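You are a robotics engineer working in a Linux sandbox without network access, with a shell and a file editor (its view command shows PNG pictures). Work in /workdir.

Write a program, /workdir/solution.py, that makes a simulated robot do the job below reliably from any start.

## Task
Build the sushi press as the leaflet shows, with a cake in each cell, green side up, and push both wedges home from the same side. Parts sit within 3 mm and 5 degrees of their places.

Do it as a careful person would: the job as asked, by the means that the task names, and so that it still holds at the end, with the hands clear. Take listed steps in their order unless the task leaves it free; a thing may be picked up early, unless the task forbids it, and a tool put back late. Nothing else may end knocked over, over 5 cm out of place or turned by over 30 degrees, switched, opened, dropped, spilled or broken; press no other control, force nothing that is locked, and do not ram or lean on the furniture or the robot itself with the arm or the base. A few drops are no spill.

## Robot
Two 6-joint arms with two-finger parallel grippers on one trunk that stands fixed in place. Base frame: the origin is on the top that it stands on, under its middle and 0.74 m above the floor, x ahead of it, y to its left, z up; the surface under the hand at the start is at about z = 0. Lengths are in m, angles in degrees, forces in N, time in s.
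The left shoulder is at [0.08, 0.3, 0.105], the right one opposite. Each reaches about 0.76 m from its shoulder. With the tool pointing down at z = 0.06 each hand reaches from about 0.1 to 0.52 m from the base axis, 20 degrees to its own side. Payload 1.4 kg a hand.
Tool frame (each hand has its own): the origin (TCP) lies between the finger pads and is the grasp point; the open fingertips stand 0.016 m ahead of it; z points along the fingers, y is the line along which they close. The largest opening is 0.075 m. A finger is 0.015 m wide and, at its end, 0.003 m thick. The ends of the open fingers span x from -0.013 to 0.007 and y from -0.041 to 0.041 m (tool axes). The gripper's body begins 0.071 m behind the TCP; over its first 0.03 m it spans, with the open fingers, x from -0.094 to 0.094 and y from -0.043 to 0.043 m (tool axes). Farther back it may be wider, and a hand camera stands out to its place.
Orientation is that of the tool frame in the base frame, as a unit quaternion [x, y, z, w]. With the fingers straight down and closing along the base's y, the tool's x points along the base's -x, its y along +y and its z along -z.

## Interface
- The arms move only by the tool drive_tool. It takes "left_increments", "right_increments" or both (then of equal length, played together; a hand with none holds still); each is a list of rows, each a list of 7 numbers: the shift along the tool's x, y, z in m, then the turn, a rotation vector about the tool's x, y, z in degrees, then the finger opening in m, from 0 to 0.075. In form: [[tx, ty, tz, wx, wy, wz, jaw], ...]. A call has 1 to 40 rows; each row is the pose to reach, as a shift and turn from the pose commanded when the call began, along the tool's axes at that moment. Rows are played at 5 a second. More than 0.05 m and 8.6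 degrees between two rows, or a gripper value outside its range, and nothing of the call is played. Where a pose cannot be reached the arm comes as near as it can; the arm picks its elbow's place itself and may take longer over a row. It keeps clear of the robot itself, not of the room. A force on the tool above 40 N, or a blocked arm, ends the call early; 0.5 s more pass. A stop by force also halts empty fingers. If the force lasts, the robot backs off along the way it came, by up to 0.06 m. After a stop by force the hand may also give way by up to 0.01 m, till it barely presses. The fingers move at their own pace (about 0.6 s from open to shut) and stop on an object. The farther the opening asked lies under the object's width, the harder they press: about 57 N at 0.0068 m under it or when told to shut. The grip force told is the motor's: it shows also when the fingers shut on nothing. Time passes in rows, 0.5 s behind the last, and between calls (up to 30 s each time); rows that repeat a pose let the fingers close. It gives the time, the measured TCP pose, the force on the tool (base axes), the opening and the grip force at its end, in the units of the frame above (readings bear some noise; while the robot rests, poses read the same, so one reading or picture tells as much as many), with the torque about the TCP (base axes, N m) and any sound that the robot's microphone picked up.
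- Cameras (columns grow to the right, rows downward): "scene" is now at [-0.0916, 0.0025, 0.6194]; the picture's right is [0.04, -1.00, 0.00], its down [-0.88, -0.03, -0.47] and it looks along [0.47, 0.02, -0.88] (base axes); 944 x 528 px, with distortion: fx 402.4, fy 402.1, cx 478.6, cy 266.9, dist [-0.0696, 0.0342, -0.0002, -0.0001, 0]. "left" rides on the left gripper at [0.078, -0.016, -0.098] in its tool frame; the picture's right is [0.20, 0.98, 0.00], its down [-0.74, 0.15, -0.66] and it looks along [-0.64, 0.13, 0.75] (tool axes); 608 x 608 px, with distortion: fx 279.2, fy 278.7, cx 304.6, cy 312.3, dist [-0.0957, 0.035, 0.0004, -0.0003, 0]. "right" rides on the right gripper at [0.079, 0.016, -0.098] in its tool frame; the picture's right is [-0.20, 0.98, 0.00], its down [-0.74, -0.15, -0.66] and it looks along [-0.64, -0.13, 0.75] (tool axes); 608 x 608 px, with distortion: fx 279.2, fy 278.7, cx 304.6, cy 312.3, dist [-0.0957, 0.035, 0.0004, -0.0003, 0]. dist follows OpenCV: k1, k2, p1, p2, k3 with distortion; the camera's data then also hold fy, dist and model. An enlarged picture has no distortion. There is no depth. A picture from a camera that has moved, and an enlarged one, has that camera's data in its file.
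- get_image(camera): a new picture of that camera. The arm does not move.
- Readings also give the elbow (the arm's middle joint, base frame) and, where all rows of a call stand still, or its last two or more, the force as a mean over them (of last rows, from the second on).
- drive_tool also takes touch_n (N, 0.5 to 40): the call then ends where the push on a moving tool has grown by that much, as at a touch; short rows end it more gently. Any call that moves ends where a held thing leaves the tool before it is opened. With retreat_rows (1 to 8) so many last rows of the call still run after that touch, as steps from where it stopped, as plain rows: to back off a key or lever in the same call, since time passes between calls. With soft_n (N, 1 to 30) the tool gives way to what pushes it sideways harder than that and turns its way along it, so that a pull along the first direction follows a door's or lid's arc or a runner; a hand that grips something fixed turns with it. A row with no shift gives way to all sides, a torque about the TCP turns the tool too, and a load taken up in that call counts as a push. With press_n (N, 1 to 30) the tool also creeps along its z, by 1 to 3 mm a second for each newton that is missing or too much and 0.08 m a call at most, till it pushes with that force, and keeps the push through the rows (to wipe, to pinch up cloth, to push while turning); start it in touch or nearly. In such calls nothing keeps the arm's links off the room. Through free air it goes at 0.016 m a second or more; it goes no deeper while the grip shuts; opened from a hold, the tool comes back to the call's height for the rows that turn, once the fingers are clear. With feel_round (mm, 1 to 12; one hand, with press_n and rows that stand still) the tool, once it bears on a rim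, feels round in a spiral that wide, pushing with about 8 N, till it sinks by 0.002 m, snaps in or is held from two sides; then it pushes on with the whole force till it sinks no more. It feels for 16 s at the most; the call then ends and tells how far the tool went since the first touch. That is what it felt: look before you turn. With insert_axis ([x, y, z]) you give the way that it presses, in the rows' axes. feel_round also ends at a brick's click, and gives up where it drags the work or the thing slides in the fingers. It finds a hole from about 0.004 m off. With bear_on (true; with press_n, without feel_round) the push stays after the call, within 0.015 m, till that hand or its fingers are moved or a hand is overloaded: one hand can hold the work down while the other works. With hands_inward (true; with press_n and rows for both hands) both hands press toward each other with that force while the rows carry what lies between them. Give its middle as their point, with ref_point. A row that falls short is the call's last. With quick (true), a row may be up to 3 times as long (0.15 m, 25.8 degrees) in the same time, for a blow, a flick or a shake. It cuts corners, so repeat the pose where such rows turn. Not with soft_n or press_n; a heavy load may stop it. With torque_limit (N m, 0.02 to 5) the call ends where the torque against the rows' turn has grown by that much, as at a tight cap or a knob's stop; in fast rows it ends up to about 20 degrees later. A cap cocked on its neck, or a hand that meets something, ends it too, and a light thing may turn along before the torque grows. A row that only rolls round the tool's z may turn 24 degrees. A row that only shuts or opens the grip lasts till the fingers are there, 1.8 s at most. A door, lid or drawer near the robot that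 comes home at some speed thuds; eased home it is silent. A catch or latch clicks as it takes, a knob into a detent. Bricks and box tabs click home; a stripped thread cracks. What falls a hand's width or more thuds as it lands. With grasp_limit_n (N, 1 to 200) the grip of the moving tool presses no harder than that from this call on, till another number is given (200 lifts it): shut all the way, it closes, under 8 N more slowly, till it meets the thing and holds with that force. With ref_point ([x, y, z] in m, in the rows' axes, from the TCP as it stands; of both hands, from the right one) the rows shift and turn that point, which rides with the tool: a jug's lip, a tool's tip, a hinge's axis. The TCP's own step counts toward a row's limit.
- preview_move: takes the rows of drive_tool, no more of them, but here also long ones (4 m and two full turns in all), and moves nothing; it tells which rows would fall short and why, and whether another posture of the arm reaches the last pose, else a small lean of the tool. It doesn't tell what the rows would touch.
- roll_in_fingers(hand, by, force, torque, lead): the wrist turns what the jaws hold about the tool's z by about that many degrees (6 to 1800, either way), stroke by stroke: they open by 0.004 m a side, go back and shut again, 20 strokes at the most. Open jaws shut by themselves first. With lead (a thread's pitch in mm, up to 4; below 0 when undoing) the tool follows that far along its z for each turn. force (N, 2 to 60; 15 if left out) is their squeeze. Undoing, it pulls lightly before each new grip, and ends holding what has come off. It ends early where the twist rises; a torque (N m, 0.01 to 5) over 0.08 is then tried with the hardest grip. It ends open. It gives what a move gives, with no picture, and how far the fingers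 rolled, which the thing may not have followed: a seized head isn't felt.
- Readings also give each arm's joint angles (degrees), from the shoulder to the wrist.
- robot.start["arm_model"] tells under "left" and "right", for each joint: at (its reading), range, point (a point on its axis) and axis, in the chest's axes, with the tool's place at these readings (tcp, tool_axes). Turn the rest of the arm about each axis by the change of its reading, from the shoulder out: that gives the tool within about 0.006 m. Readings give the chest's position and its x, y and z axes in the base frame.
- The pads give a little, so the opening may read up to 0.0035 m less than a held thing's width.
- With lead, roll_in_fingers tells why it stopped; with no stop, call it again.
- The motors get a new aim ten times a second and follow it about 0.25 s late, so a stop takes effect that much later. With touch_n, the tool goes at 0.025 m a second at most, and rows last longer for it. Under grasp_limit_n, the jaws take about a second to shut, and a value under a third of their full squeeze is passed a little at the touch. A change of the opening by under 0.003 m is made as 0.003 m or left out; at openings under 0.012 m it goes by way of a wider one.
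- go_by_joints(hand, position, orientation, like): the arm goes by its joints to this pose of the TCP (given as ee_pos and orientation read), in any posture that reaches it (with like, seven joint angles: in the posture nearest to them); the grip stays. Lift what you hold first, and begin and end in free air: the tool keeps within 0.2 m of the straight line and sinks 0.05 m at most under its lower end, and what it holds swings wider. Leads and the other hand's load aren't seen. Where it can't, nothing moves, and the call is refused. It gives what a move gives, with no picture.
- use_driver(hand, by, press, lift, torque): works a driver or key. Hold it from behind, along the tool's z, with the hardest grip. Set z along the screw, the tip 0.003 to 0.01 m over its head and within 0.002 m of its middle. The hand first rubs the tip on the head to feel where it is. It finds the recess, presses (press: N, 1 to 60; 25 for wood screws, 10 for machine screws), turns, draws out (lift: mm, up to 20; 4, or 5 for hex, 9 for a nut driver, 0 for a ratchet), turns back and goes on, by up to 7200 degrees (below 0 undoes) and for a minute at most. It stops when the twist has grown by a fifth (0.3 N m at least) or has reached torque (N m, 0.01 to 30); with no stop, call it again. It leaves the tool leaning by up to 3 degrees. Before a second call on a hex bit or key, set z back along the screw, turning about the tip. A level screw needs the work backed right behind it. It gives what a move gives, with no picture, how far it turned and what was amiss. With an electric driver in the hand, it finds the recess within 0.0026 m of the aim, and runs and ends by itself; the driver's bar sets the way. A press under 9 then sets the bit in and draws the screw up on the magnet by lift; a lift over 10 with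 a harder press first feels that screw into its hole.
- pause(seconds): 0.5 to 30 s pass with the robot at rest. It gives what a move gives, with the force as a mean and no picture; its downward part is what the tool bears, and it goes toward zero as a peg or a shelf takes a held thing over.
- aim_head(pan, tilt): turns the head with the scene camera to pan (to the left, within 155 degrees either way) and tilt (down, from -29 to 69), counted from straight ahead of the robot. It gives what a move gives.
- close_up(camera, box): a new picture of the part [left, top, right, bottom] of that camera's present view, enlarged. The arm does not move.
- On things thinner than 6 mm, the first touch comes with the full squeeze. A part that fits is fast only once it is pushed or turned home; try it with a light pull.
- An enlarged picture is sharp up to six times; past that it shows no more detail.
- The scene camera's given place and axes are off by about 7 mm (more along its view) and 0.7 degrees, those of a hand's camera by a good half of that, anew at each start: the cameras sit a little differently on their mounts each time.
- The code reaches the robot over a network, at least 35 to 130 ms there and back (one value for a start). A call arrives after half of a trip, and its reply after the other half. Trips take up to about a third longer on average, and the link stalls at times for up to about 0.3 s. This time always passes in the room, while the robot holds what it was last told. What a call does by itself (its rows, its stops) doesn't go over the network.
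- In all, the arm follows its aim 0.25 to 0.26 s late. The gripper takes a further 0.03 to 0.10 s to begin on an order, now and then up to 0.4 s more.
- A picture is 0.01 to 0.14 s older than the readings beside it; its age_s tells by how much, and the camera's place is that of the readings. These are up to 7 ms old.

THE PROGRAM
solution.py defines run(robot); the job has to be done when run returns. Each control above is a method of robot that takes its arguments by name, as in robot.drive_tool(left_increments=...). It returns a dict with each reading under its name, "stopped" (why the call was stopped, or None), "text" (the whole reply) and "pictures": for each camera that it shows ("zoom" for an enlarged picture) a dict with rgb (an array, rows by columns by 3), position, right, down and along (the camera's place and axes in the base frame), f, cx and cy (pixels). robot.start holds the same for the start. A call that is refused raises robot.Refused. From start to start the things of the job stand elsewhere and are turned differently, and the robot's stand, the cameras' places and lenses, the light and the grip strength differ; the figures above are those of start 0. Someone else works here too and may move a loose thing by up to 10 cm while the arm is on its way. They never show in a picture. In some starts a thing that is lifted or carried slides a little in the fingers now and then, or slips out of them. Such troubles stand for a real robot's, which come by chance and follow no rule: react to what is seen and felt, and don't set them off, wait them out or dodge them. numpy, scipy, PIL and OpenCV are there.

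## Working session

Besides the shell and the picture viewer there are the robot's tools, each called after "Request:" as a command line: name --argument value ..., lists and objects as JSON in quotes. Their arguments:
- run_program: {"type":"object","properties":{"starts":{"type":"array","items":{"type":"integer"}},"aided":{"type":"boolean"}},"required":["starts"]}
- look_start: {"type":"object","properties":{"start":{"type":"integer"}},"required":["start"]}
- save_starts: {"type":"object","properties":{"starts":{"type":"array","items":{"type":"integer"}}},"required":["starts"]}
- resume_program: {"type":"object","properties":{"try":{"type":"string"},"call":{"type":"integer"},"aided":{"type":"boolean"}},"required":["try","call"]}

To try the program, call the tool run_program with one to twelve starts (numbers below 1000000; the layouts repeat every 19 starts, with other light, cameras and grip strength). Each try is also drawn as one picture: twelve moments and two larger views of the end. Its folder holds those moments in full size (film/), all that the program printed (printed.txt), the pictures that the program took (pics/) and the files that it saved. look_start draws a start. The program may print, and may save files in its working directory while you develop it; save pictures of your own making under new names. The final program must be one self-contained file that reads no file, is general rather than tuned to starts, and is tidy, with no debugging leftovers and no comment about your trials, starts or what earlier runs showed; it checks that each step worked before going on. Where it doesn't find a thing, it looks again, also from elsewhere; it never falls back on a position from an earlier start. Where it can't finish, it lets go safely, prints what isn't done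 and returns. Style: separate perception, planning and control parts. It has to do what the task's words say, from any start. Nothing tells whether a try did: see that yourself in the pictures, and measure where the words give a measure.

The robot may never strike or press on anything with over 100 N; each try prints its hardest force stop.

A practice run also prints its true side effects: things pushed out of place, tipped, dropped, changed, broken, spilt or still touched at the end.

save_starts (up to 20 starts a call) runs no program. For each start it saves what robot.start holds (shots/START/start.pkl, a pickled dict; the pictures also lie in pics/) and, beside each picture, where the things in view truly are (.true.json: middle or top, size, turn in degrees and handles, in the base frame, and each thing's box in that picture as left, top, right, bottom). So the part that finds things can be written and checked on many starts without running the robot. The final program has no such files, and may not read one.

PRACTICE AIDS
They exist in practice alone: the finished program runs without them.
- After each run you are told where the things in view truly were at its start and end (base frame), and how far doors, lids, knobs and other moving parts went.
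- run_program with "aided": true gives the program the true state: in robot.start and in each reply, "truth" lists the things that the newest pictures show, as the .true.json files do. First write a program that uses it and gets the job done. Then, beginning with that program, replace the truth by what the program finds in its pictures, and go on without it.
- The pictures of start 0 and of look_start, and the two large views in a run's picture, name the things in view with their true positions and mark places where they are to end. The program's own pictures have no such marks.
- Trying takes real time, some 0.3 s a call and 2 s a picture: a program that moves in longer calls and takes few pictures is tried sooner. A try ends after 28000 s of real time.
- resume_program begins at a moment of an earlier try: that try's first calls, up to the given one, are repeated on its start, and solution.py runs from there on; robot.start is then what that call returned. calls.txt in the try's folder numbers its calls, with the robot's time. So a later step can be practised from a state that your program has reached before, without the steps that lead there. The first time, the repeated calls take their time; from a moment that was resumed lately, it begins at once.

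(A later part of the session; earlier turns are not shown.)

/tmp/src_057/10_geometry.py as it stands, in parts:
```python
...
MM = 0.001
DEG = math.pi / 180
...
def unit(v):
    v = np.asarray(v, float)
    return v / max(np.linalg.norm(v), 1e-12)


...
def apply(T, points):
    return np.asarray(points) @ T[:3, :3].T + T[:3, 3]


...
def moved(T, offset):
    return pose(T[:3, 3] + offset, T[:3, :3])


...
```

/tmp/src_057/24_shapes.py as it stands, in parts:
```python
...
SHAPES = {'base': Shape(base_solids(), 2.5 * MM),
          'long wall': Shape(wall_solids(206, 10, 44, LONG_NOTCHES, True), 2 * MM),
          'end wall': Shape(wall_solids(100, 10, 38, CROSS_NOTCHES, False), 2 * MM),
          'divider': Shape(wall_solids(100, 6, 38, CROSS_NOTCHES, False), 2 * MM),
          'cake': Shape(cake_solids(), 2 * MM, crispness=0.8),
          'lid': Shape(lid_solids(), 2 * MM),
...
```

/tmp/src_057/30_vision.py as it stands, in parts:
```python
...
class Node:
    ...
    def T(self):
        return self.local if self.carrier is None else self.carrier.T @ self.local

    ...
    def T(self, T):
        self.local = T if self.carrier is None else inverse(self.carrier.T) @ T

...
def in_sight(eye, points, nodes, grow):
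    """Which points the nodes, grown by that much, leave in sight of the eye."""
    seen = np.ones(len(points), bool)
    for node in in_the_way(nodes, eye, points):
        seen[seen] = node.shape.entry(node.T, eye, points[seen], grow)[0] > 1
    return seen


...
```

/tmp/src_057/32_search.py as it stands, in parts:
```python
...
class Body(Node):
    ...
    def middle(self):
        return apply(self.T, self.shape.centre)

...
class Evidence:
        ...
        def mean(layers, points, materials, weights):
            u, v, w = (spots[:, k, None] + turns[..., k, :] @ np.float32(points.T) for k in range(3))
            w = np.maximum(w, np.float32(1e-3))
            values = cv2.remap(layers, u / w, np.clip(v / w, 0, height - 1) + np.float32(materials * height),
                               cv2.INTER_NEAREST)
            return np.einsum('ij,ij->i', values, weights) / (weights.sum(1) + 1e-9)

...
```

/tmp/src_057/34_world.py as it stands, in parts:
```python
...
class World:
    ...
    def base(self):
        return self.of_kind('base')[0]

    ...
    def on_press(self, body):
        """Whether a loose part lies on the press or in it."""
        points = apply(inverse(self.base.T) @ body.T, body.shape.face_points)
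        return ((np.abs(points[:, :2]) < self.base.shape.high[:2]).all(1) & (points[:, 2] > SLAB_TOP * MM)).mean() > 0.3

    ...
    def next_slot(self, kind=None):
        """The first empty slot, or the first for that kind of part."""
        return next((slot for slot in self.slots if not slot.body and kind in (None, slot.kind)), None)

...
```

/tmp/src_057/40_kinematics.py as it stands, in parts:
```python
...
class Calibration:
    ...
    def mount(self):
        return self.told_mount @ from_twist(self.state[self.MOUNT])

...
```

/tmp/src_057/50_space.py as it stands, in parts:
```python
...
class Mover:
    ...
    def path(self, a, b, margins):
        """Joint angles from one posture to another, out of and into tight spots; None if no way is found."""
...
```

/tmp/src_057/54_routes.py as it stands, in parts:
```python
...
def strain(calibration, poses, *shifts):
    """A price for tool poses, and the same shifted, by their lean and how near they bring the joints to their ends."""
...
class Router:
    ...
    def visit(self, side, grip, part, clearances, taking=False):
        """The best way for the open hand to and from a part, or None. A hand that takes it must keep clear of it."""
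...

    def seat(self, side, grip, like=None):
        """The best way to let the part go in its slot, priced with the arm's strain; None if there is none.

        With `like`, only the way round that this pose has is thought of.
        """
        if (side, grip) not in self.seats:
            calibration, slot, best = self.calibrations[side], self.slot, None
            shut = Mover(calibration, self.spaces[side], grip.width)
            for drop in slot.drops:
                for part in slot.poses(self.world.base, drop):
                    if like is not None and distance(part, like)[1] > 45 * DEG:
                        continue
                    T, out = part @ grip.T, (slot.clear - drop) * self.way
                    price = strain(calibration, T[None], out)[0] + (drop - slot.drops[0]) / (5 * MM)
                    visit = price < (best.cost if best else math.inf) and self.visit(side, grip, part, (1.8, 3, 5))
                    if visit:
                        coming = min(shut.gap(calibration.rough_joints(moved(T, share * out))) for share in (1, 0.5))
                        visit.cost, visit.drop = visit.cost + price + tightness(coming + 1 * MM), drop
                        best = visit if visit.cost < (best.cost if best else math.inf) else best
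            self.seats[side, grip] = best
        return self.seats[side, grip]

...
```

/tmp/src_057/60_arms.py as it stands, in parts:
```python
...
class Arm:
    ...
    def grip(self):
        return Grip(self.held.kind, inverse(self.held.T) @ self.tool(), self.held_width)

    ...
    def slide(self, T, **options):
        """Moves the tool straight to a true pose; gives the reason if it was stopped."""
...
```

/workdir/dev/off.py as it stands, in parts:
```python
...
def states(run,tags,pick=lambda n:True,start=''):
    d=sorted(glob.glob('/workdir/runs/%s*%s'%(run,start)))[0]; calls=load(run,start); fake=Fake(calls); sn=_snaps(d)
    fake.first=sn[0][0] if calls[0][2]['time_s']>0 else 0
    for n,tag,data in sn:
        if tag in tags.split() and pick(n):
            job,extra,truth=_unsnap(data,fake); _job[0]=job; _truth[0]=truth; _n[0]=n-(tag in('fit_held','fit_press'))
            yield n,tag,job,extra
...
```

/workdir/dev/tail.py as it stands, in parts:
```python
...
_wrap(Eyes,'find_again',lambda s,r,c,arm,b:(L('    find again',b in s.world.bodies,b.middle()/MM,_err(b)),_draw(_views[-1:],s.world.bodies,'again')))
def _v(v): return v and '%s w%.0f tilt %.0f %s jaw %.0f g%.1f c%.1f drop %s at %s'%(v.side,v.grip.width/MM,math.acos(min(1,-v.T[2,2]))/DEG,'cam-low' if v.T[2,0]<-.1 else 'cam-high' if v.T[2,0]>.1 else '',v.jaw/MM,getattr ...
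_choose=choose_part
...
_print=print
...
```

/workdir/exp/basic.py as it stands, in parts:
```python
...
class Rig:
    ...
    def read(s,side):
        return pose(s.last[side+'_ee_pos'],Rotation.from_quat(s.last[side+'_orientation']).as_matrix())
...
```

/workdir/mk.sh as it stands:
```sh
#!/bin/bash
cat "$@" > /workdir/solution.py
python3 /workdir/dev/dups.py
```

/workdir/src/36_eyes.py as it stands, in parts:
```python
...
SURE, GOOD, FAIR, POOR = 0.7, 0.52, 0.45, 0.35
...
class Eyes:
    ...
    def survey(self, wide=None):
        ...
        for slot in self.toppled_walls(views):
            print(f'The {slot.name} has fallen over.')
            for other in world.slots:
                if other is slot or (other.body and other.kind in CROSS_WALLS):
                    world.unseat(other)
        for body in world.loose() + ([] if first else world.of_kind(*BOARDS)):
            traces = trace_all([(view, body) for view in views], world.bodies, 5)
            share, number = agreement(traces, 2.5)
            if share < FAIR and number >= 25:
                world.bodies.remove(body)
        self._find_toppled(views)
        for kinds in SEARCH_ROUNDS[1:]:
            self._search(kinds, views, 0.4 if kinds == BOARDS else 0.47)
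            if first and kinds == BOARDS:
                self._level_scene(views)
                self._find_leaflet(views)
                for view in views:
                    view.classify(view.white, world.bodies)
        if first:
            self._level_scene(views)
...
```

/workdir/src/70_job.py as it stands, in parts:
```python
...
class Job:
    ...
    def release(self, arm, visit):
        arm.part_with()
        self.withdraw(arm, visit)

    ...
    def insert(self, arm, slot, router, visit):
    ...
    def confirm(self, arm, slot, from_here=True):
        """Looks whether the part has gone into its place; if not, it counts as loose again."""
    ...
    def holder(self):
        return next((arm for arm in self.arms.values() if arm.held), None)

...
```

```bash
cd /workdir && cat > /tmp/e.py <<'E'
import sys; sys.path.insert(0,'dev'); from ed import *
sub('src/54_routes.py',
'''    def seat(self, side, grip, like=None):
''','''    def _poor_view(self, side, grip, part):
        """A price for seeing a cake in its cell from low down or past a post, which blurs how far off it is."""
        if self.body.kind != 'cake':
            return 0.0
        eye, shape = (part @ grip.T @ self.calibrations[side].mount())[:3, 3], SHAPES['cake']
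        height = math.asin(unit(eye - apply(part, shape.centre))[2])
        hidden = 1 - in_sight(eye, apply(part, shape.face_points[:100]), [self.world.base], 0.0).mean()
        return min(max(38 * DEG - height, 0) / DEG, 12) + 5 * max(hidden - 0.2, 0)

    def seat(self, side, grip, like=None):
''',
'''                    price = strain(calibration, T[None], out)[0] + (drop - slot.drops[0]) / (5 * MM)
''','''                    price = strain(calibration, T[None], out)[0] + (drop - slot.drops[0]) / (5 * MM)
                    price += self._poor_view(side, grip, part) if price < math.inf else 0.0
''')
E
python3 /tmp/e.py; cat > dev/tplan.py <<'E'
exec(open("/workdir/dev/off.py").read())
for spec in sys.argv[1:]:
    run,start=spec.split('/'); d=glob.glob('/workdir/runs/%s_start%s'%(run,start))[0]; last=-99
    lines=open(d+'/dev.txt').read().split('\n')
    for n,tag,job,extra in states(run,'pick',start='start'+start):
        slot=extra[0]
        if slot.kind!='cake' or n-last<15: continue
        last=n; t=time.time(); r=_choose(job.world,job.calibrations,slot); v=r[1]; s=r[0].seat(v.side,v.grip)
        eye=s and (s.T@job.calibrations[v.side].mount())[:3,3]
        old=next((l for l in lines if ' PUT ' in l and int(l.split()[2][1:])>n),'')
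        _print(spec,n,slot.name[:5],'%.0fs'%(time.time()-t),'OLD',' '.join(old.split()[4:14]),'| NEW take',_v(v)[:32],'seat',s and _v(s)[:58],s and 'el %.0f pv %.1f'%(math.asin(unit(eye-apply(s.part,SHAPES['cake'].centre))[2])/DEG,r[0]._poor_view(v.side,v.grip,s.part)))
E
python3 dev/tplan.py 057/74 051/42 057/72 056/60 > /tmp/v1.txt 2>&1 & python3 dev/tplan.py 056/52 057/71 059/101 056/63 > /tmp/v2.txt 2>&1; wait; cat /tmp/v1.txt /tmp/v2.txt | sed 's/cam-low/lo/g;s/cam-high/hi/g;s/tilt /t/g;s/jaw /j/g;s/ g0.0//g;s/drop /d/g' | cut -c1-200
```

```text
057/74 285 middl 3s OLD right w50 t1 j60 c1.2 d0.028 | NEW take right w50 t0  j68 g1.6 c0 seat right w50 t0  j60 g1.6 c1.0 d0.028 at [394.6 -4 el 54 pv 0.0
057/74 324 left  5s OLD left w45 t45 lo j55 c2.4 d| NEW take left w45 t43 lo j57  seat left w45 t45 lo j55 g1.7 c14.7 d0.031 at [ el 11 pv 12.0
057/74 352 left  6s OLD left w45 t45 lo j55 c2.4 d| NEW take left w45 t41 lo j63  seat None None
057/74 394 right 0s OLD right w50 t1 j60 c1.2 d0.031 | NEW take right w50 t2  j68 g1.6 c0 seat right w50 t0  j60 g1.6 c0.9 d0.028 at [ 391.7 - el 54 pv 0.0
051/42 251 middl 1s OLD right w45 t31 lo j55 c1.8 d| NEW take right w50 t14 lo j58 seat right w50 t15 lo j60 g3.0 c1.4 d0.031 at [ el 42 pv 0.0
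051/42 283 left  1s OLD right w50 t15 lo j60 c1.3 d| NEW take right w50 t15 lo j68 seat right w50 t15 lo j60 g1.6 c1.3 d0.031 at [ el 41 pv 0.0
051/42 332 right 2s OLD right w50 t15 lo j60 c0.8 d| NEW take right w50 t0  j68 g1.6 c0 seat right w50 t0  j60 g1.6 c1.5 d0.028 at [375.3 -4 el 55 pv 0.0
057/72 241 middl 1s OLD left w50 t15 lo j60 c0.4 d| NEW take left w50 t22 lo j68  seat left w50 t15 lo j60 g2.1 c0.9 d0.028 at [3 el 43 pv 0.0
057/72 273 left  2s OLD left w50 t15 lo j60 c0.7 d| NEW take right w50 t15 lo j68 seat right w50 t15 lo j60 g2.1 c0.7 d0.028 at [ el 42 pv 0.0
057/72 305 right 2s OLD right w50 t14 lo j60 c1.3 d| NEW take right w50 t0  j68 g1.2 c0 seat right w50 t0  j60 g1.2 c2.1 d0.031 at [382.  -9 el 54 pv 0.0
056/60 243 middl 1s OLD right w50 t15 lo j60 c1.3 d| NEW take right w50 t29 lo j68 seat right w50 t15 lo j60 g3.4 c1.7 d0.031 at [ el 45 pv 0.0
056/60 279 left  1s OLD right w50 t15 lo j60 c1.3 d| NEW take right w50 t15 lo j68 seat right w50 t15 lo j60 g1.6 c1.8 d0.031 at [ el 40 pv 0.0
056/60 336 left  1s OLD right w50 t15 lo j60 c1.3 d| NEW take right w50 t15 lo j68 seat right w50 t15 lo j60 g1.6 c1.8 d0.031 at [ el 40 pv 0.0
056/60 376 left  1s OLD left w50 t15 lo j60 c1.6 d| NEW take right w50 t15 lo j68 seat right w50 t15 lo j60 g1.2 c2.4 d0.031 at [ el 40 pv 0.0
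056/60 411 right 2s OLD right w50 t0 j60 c2.0 d0.031 | NEW take right w50 t0  j68 g1.7 c0 seat right w50 t0  j60 g1.7 c1.7 d0.031 at [364.3 -6 el 50 pv 0.0
056/52 230 middl 4s OLD right w45 t16 lo j55 c1.4 d| NEW take right w45 t15 lo j63 seat right w45 t15 lo j55 g1.8 c1.3 d0.031 at [ el 41 pv 0.0
056/52 294 middl 2s OLD right w45 t16 lo j55 c1.4 d| NEW take right w45 t17 lo j63 seat right w45 t15 lo j55 g1.8 c1.3 d0.031 at [ el 41 pv 0.0
056/52 324 left  1s OLD right w50 t16 lo j60 c0.8 d| NEW take right w50 t15 lo j68 seat right w50 t15 lo j60 g2.1 c0.7 d0.028 at [ el 42 pv 0.0
056/52 357 right 1s OLD right w50 t15 lo j60 c1.9 d| NEW take right w50 t0  j68 g2.2 c0 seat right w50 t0  j60 g2.2 c1.1 d0.028 at [ 363.8 - el 51 pv 0.0
057/71 815 middl 2s OLD right w45 t15 lo j55 c1.4 d| NEW take right w45 t15 lo j63 seat right w45 t15 lo j55 g1.8 c1.3 d0.031 at [ el 42 pv 0.0
057/71 847 left  1s OLD right w50 t15 lo j60 c0.7 d| NEW take right w50 t6  j68 g2.1 c0 seat right w50 t15 lo j60 g2.1 c0.7 d0.028 at [ el 43 pv 0.0
057/71 881 right 2s OLD right w50 t15 lo j60 c0.7 d| NEW take right w50 t4  j68 g1.6 c0 seat right w50 t0  j60 g1.6 c1.3 d0.028 at [375.  -9 el 56 pv 0.0
059/101 350 middl 2s OLD right w45 t15 lo j55 c1.4 d| NEW take right w45 t15 lo j63 seat right w45 t15 lo j55 g1.8 c1.3 d0.031 at [ el 41 pv 0.0
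059/101 383 left  1s OLD right w50 t15 lo j60 c1.4 d| NEW take right w50 t15 lo j68 seat right w50 t15 lo j60 g1.6 c1.4 d0.031 at [ el 41 pv 0.0
059/101 412 right 1s OLD right w50 t15 lo j60 c0.7 d| NEW take right w50 t1  j68 g1.2 c0 seat right w50 t0  j60 g1.2 c2.5 d0.031 at [375.  -9 el 54 pv 0.0
056/63 257 middl 1s OLD left w45 t15 lo j55 c1.3 d| NEW take left w45 t15 lo j63  seat left w45 t15 lo j55 g1.8 c1.3 d0.031 at [3 el 40 pv 0.0
056/63 290 left  1s OLD right w50 t15 lo j60 c1.4 d| NEW take right w50 t15 lo j68 seat right w50 t15 lo j60 g1.6 c1.4 d0.031 at [ el 40 pv 0.0
056/63 325 right 2s OLD right w50 t15 lo j60 c0.7 d| NEW take right w50 t0  j68 g1.2 c0 seat right w50 t0  j60 g1.2 c2.5 d0.031 at [373.6 -9 el 54 pv 0.0
```

```bash
cd /workdir && cat dev/patch0.py; cat > /tmp/e.py <<'E'
import sys; sys.path.insert(0,'dev'); from ed import *
sub('src/36_eyes.py',
'''            if share < FAIR and number >= 25:
                world.bodies.remove(body)
''','''            if share < FAIR and number >= 25:
                world.bodies.remove(body)
                world.lost_at = body.middle() if world.on_press(body) else world.lost_at
''')
E
python3 /tmp/e.py; cat > dev/patch.py <<'E'
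arm=job.holder(); slot=job.world.next_slot(); base=job.world.base; visit=slot.visit; body=arm.held
part=moved(visit.part, base.T[:3,0]*6*MM + 9*MM*Z)
arm.slide(moved(part,8*MM*Z)@arm.grip().T); arm.slide(part@arm.grip().T)
job.release(arm,visit); job.world.seat(slot,body); job.confirm(arm,slot)
E
echo "/workdir/runs/059_start101 442" > dev/resume.txt; ./mk.sh src/*.py dev/tail.py
```

```text
for s,t in zip(job.world.slots,leaflet_slots()):
    b,v=s.body,s.visit; s.__dict__.update(t.__dict__); s.body=b; s.visit=v
job.troubled=False
```

Request:
resume_program --try "059_start101" --call 442 --aided true

```text
start 101: the program ran to its end; ended at 2046 s after 484 calls; force stops 0; side effects: none; picture: runs/060_start101/film.png
truly, at the start (base frame, m): sushi press base middle [0.375, -0.04, 0.07], turned -90.0 degrees; long mould wall middle [0.285, 0.267, 0.03], turned -84.0 degrees; thick end wall middle [0.169, 0.342, 0.019], turned -130.0 degrees; thin divider middle [0.439, 0.313, 0.027], turned 6.0 degrees; long mould wall middle [0.343, 0.273, 0.03], turned -84.0 degrees; thick end wall middle [0.254, 0.054, 0.019], turned -90.0 degrees; thin divider middle [0.445, 0.253, 0.027], turned 6.0 degrees; knotweed sushi cake middle [0.141, -0.132, 0.015], turned -119.0 degrees; knotweed sushi cake middle [0.485, -0.258, 0.023], turned 176.0 degrees; knotweed sushi cake middle [0.263, -0.537, 0.015], turned -102.0 degrees; pressing lid middle [0.353, -0.298, 0.027], turned -91.0 degrees; cross bar middle [0.373, -0.445, 0.015], turned -1.0 degrees; wedge middle [0.265, -0.134, 0.01], turned 46.0 degrees; wedge middle [0.466, -0.123, 0.01], turned -177.0 degrees; sushi mould board middle [0.385, 0.277, 0.008], turned -84.0 degrees; sushi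 cake board middle [0.375, -0.337, 0.004], turned -91.0 degrees
truly, at the end (base frame, m): sushi press base middle [0.375, -0.04, 0.07], turned -90.0 degrees; long mould wall middle [0.343, -0.039, 0.044], turned 90.0 degrees; thick end wall middle [0.376, 0.046, 0.047], turned 180.0 degrees; thin divider middle [0.376, -0.067, 0.047], turned 0.0 degrees; long mould wall middle [0.409, -0.039, 0.044], turned -90.0 degrees; thick end wall middle [0.376, -0.125, 0.047], turned 180.0 degrees; thin divider middle [0.376, -0.011, 0.047], turned 0.0 degrees; knotweed sushi cake middle [0.374, -0.041, 0.043], turned 90.0 degrees; knotweed sushi cake middle [0.376, 0.017, 0.043], turned -92.0 degrees; knotweed sushi cake middle [0.231, -0.041, 0.025], turned 91.0 degrees; pressing lid middle [0.353, -0.298, 0.027], turned -91.0 degrees; cross bar middle [0.373, -0.445, 0.015], turned -1.0 degrees; wedge middle [0.265, -0.134, 0.01], turned 46.0 degrees; wedge middle [0.466, -0.123, 0.01], turned -177.0 degrees; blue tea bowl middle [0.027, -0.77, 0.023], turned -90.0 degrees; blue tea bowl middle [0.123, -0.738, 0.023], turned -90.0 degrees
The right cake does not sit in its place.
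The right cake: the fingers met something on their way to the cake.
The right cake: the fingers met something on their way to the cake.
The right cake: the fingers met something on their way to the cake.
The right cake: the fingers met something on their way to the cake.
The right cake: the fingers met something on their way to the cake.
The right cake: the fingers met something on their way to the cake.
The right cake: the fingers met something on their way to the cake.
The right cake: the fingers met something on their way to the cake.
The right cake: the fingers met something on their way to the cake.
The right cake: the fingers met something on their way to the cake.
The right cake: the fingers met something on their way to the cake.
The right cake: the fingers met something on their way to the cake.
The right cake: the fingers met something on their way to the cake.
The right cake: the fingers met something on their way to the cake.
The right cake: the fingers met something on their way to the cake.
The right cake: the fingers met something on their way to the cake.
The right cake: the fingers met something on their way to the cake.
Not in place: right cake, lid, bar, left wedge, right wedge.
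JUDGE FAIL right cake unseen; lid [258. -22. -50.] t0; bar [405.  -2. -88.] t0; left wedge [ 205.   95. -110.] t0; right wedge [ -39.   95. -110.] t0 wedges 95.3 95.3
```

```bash
cd /workdir; wc -l src/*.py; grep "!!\|PICK\|PUT\|loose" runs/060_start101/dev.txt | cut -c1-200 | head -80
```

```text
   107 src/10_geometry.py
   131 src/20_solids.py
    42 src/22_robot_shapes.py
   117 src/24_shapes.py
   472 src/30_vision.py
   301 src/32_search.py
   147 src/34_world.py
   413 src/36_eyes.py
   139 src/40_kinematics.py
   201 src/50_space.py
   104 src/52_grips.py
   362 src/54_routes.py
    90 src/56_handover.py
   175 src/60_arms.py
   556 src/70_job.py
  3357 total
 430  780 #450 !! The right cake does not sit in its place.
 440  780 #450 PICK right cake right w30 tilt 17 cam-low jaw 48 g13.5 c1.9 drop None at [370.4 -87.8  84.3] 
 450  801 #454     loose cake True 0.68/114 moved [-0.1 -1.8  1.3  0.4  0.1  1.4] cam [-0.1 -0.2  0.8  0.  -0.1  0. ] err [-2.9  0.1 -0.5] yaw 127/-10 tilt 90/90
 476  822 #472 PUT right w30 tilt 15 cam-low jaw 46 g0.0 c0.0 drop None at [198.6 -43.3  55.7]
 508  851 #481 PICK right cake right w50 tilt 0  jaw 75 g0.6 c0.0 drop None at [191.5 -47.3  25.3] 
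 517  870 #486     loose cake True 0.24/238 moved [-0.3 -1.8 -0.5  0.2 -0.2  0. ] cam [ 0.2 -0.1 -1.1 -0.   0.2  0.1] err [-1.3 -1.  -1.1] yaw -127/60 tilt 90/90
 536  885 #498 PUT right w50 tilt 0  jaw 66 g0.0 c0.0 drop None at [198.5 -48.6  25.2]
 556  908 #507 PICK right cake right w30 tilt 45 cam-low jaw 56 g3.6 c0.0 drop None at [180.9 -50.9  26.2] 
 565  924 #512     loose cake True 0.11/111 moved [-0.   0.6 -0.8  0.4  0.  -0.2] cam [-0.4 -0.3 -0.  -0.  -0.1  0.2] err [-0.5 -1.1 -0.7] yaw 32/-150 tilt 90/90
 583  943 #526 PUT right w30 tilt 46 cam-high jaw 46 g0.0 c0.1 drop None at [127.  -94.8  42. ]
 603  965 #534 PICK right cake right w45 tilt 45 cam-high jaw 63 g3.6 c0.0 drop None at [121.1 -92.7  47.7] 
 616  991 #543     loose cake True 0.16/97 moved [ 0.7 -0.1 -0.6  0.2 -0.1  0.2] cam [ 0.5  0.1 -0.2 -0.4 -0.2  0.1] err [-1.1 -2.2 -0.5] yaw -60/121 tilt 90/90
 618  997 #547 !! The right cake: the fingers met something on their way to the cake.
 637 1014 #556 PICK right cake right w45 tilt 30 cam-high jaw 71 g1.9 c0.3 drop None at [113.7 -97.7  29.8] 
 648 1040 #561     loose cake True 0.61/105 moved [-0.   0.1 -0.2 -0.   0.4 -0.3] cam [ 1.   0.3  0.8 -0.3 -0.  -0. ] err [-0.8 -2.2 -0.3] yaw -60/121 tilt 90/90
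 650 1046 #565 !! The right cake: the fingers met something on their way to the cake.
 673 1064 #575 PICK right cake right w45 tilt 30 cam-high jaw 71 g1.6 c0.2 drop None at [115.3 -97.   27.3] 
 684 1090 #579     loose cake True 0.62/96 moved [-0.2 -0.  -0.1 -0.  -0.1 -0. ] cam [ 0.5  0.   0.3 -0.2 -0.1  0.1] err [-0.8 -2.  -0.4] yaw -60/121 tilt 90/90
 686 1096 #583 !! The right cake: the fingers met something on their way to the cake.
 706 1112 #591 PICK right cake right w45 tilt 45 cam-high jaw 63 g4.2 c0.0 drop None at [120.4 -93.9  49.9] 
 720 1145 #598     loose cake True 0.11/109 moved [ 0.4  0.   0.2  0.1 -0.6  0.8] cam [ 1.5 -0.3  0.3 -0.3 -0.5  0. ] err [-0.9 -2.3 -0.4] yaw -60/121 tilt 90/90
 722 1150 #602 !! The right cake: the fingers met something on their way to the cake.
 743 1168 #611 PICK right cake right w45 tilt 30 cam-high jaw 63 g3.9 c0.4 drop None at [111.3 -99.2  20.1] 
 756 1195 #616     loose cake True 0.10/112 moved [-0.  -0.  -0.3 -0.1  0.6 -0.8] cam [ 1.  -0.3  0.3 -0.3 -0.   0.1] err [-0.6 -2.3 -0.4] yaw -60/121 tilt 90/90
 759 1201 #620 !! The right cake: the fingers met something on their way to the cake.
 780 1219 #629 PICK right cake right w45 tilt 30 cam-high jaw 63 g3.2 c0.1 drop None at [111.6 -99.3  35.1] 
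 792 1247 #634     loose cake True 0.62/95 moved [ 0.4 -0.  -0.4 -0.2 -0.1  0.1] cam [ 0.9 -0.1  0.1 -0.3 -0.2  0. ] err [-0.1 -2.4 -0.3] yaw -60/121 tilt 90/90
 794 1253 #638 !! The right cake: the fingers met something on their way to the cake.
 814 1269 #646 PICK right cake right w45 tilt 45 cam-high jaw 63 g5.7 c0.0 drop None at [ 110.  -100.6   47.8] 
 824 1295 #650     loose cake True 0.13/109 moved [-0.4  0.1  0.5  0.2  0.1  0.6] cam [ 1.4 -0.6  0.  -0.4 -0.3  0.1] err [-0.7 -2.3 -0.3] yaw -60/121 tilt 90/90
 827 1301 #654 !! The right cake: the fingers met something on their way to the cake.
 846 1317 #662 PICK right cake right w45 tilt 30 cam-high jaw 63 g3.9 c0.4 drop None at [111.5 -99.3  20.2] 
 855 1344 #667     loose cake True 0.64/95 moved [ 0.3 -0.  -0.6 -0.2 -0.1  0.2] cam [ 1.2 -0.2  0.3 -0.3 -0.4  0. ] err [-0.  -2.2 -0.3] yaw -60/121 tilt 90/90
 857 1350 #671 !! The right cake: the fingers met something on their way to the cake.
 876 1368 #680 PICK right cake right w45 tilt 30 cam-high jaw 63 g4.5 c0.0 drop None at [110.7 -99.8  37.8] 
 888 1395 #685     loose cake True 0.62/97 moved [-0.3  0.1  0.1  0.3  0.1 -0.2] cam [ 1.1 -0.9  0.1 -0.4 -0.1  0.1] err [-0.3 -2.1 -0.3] yaw -60/121 tilt 90/90
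 890 1401 #689 !! The right cake: the fingers met something on their way to the cake.
 914 1421 #699 PICK right cake right w45 tilt 45 cam-high jaw 63 g5.7 c0.0 drop None at [ 109.5 -100.1   47.8] 
 925 1449 #704     loose cake True 0.12/111 moved [-0.4 -0.1  0.5 -0.1  0.1  0.1] cam [ 1.4 -0.2  0.2 -0.2 -0.3  0. ] err [-0.9 -2.  -0.4] yaw -60/121 tilt 90/90
 928 1455 #708 !! The right cake: the fingers met something on their way to the cake.
 948 1473 #718 PICK right cake right w45 tilt 30 cam-high jaw 57 g3.6 c1.9 drop None at [112.7 -98.4  17.5] 
 959 1503 #724     loose cake True 0.62/95 moved [ 0.4 -0.1 -0.7 -0.2  0.  -0.7] cam [ 0.6 -0.2  0.  -0.3 -0.1  0.1] err [-0.1 -2.1 -0.4] yaw -60/121 tilt 90/90
 961 1508 #728 !! The right cake: the fingers met something on their way to the cake.
 983 1526 #737 PICK right cake right w45 tilt 30 cam-high jaw 63 g3.0 c0.6 drop None at [116.  -96.8  42.3] 
 993 1556 #742     loose cake True 0.62/96 moved [-0.5  0.1  0.6  0.2  0.   0.2] cam [ 0.9 -0.4  0.2 -0.3 -0.1  0. ] err [-0.8 -2.  -0.4] yaw -60/121 tilt 90/90
 995 1561 #746 !! The right cake: the fingers met something on their way to the cake.
1019 1580 #756 PICK right cake right w45 tilt 30 cam-high jaw 71 g1.6 c0.4 drop None at [115.2 -96.7  27.3] 
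1028 1610 #761     loose cake True 0.61/98 moved [ 0.  -0.2 -0.  -0.2 -0.  -0.5] cam [ 0.6  0.1 -0.  -0.2  0.   0.1] err [-0.8 -2.  -0.5] yaw -60/121 tilt 90/90
1030 1616 #765 !! The right cake: the fingers met something on their way to the cake.
1052 1634 #775 PICK right cake right w45 tilt 45 cam-high jaw 63 g3.6 c0.1 drop None at [122.3 -92.8  47.7] 
1065 1665 #781     loose cake True 0.18/97 moved [ 0.   0.2  0.3  0.4 -0.3  0.8] cam [ 0.9 -0.4  0.1 -0.5 -0.3  0.1] err [-1.1 -2.1 -0.3] yaw -60/121 tilt 90/90
1067 1671 #785 !! The right cake: the fingers met something on their way to the cake.
1091 1688 #794 PICK right cake right w45 tilt 30 cam-high jaw 63 g4.7 c0.2 drop None at [109.8 -99.8  22.6] 
1102 1720 #799     loose cake True 0.63/95 moved [ 0.3 -0.2 -0.6 -0.4  0.1 -0.5] cam [ 0.8  0.1  0.  -0.2 -0.2  0. ] err [-0.4 -2.  -0.4] yaw -60/121 tilt 90/90
1103 1725 #803 !! The right cake: the fingers met something on their way to the cake.
1128 1743 #812 PICK right cake right w45 tilt 30 cam-high jaw 63 g8.4 c0.1 drop None at [110.4 -99.8  52.6] 
1141 1774 #817     loose cake True 0.64/95 moved [ 0.2  0.2 -0.2 -0.  -0.   0.7] cam [ 1.5 -0.   0.6 -0.3 -0.4  0. ] err [-0.2 -2.1 -0.2] yaw -60/121 tilt 90/90
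1143 1780 #821 !! The right cake: the fingers met something on their way to the cake.
1168 1796 #829 PICK right cake right w45 tilt 30 cam-high jaw 57 g3.6 c1.7 drop None at [113.3 -98.4  17.7] 
1180 1831 #837     loose cake True 0.59/95 moved [-0.  -0.  -0.1 -0.   0.1  0.2] cam [ 1.3 -0.1  0.2 -0.3 -0.2 -0. ] err [-0.1 -2.1 -0.3] yaw -60/121 tilt 90/90
1182 1837 #841 !! The right cake: the fingers met something on their way to the cake.
1205 1855 #850 PICK right cake left w45 tilt 30 cam-low jaw 71 g1.5 c0.0 drop None at [137.6 -84.3  24.3] 
1216 1886 #856     loose cake True 0.61/144 moved [-0.9 -0.2  1.8  0.2  0.3 -0.9] cam [ 0.8  0.2 -0.3 -0.3 -0.1 -0.1] err [-2.  -2.2 -0.5] yaw -60/121 tilt 90/90
1241 1922 #882 PUT left w45 tilt 31 cam-low jaw 61 g0.0 c0.0 drop None at [188.6 -30.8  23.9]
1265 1944 #890 PICK right cake right w45 tilt 30 cam-high jaw 63 g3.8 c0.0 drop None at [202.2 -52.5  44.9] 
1279 1978 #898     loose cake True 0.64/95 moved [ 0.2  0.1 -1.3 -0.  -0.8  0.4] cam [ 0.5  0.5  1.2 -0.3 -0.4 -0.1] err [ 0.1 -1.2 -0.3] yaw 29/-150 tilt 90/90
1293 1990 #909 PUT right w45 tilt 60 cam-low jaw 55 g0.0 c14.7 drop 0.031 at [353.8 -95.8  86.8]
1332 2046 #925 !! Not in place: right cake, lid, bar, left wedge, right wedge.
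1333 2046 #926 !! JUDGE FAIL right cake unseen; lid [258. -22. -50.] t0; bar [405.  -2. -88.] t0; left wedge [ 205.   95. -110.] t0; right wedge [ -39.   95. -110.] t0 wedges 95.3 95.3 
```

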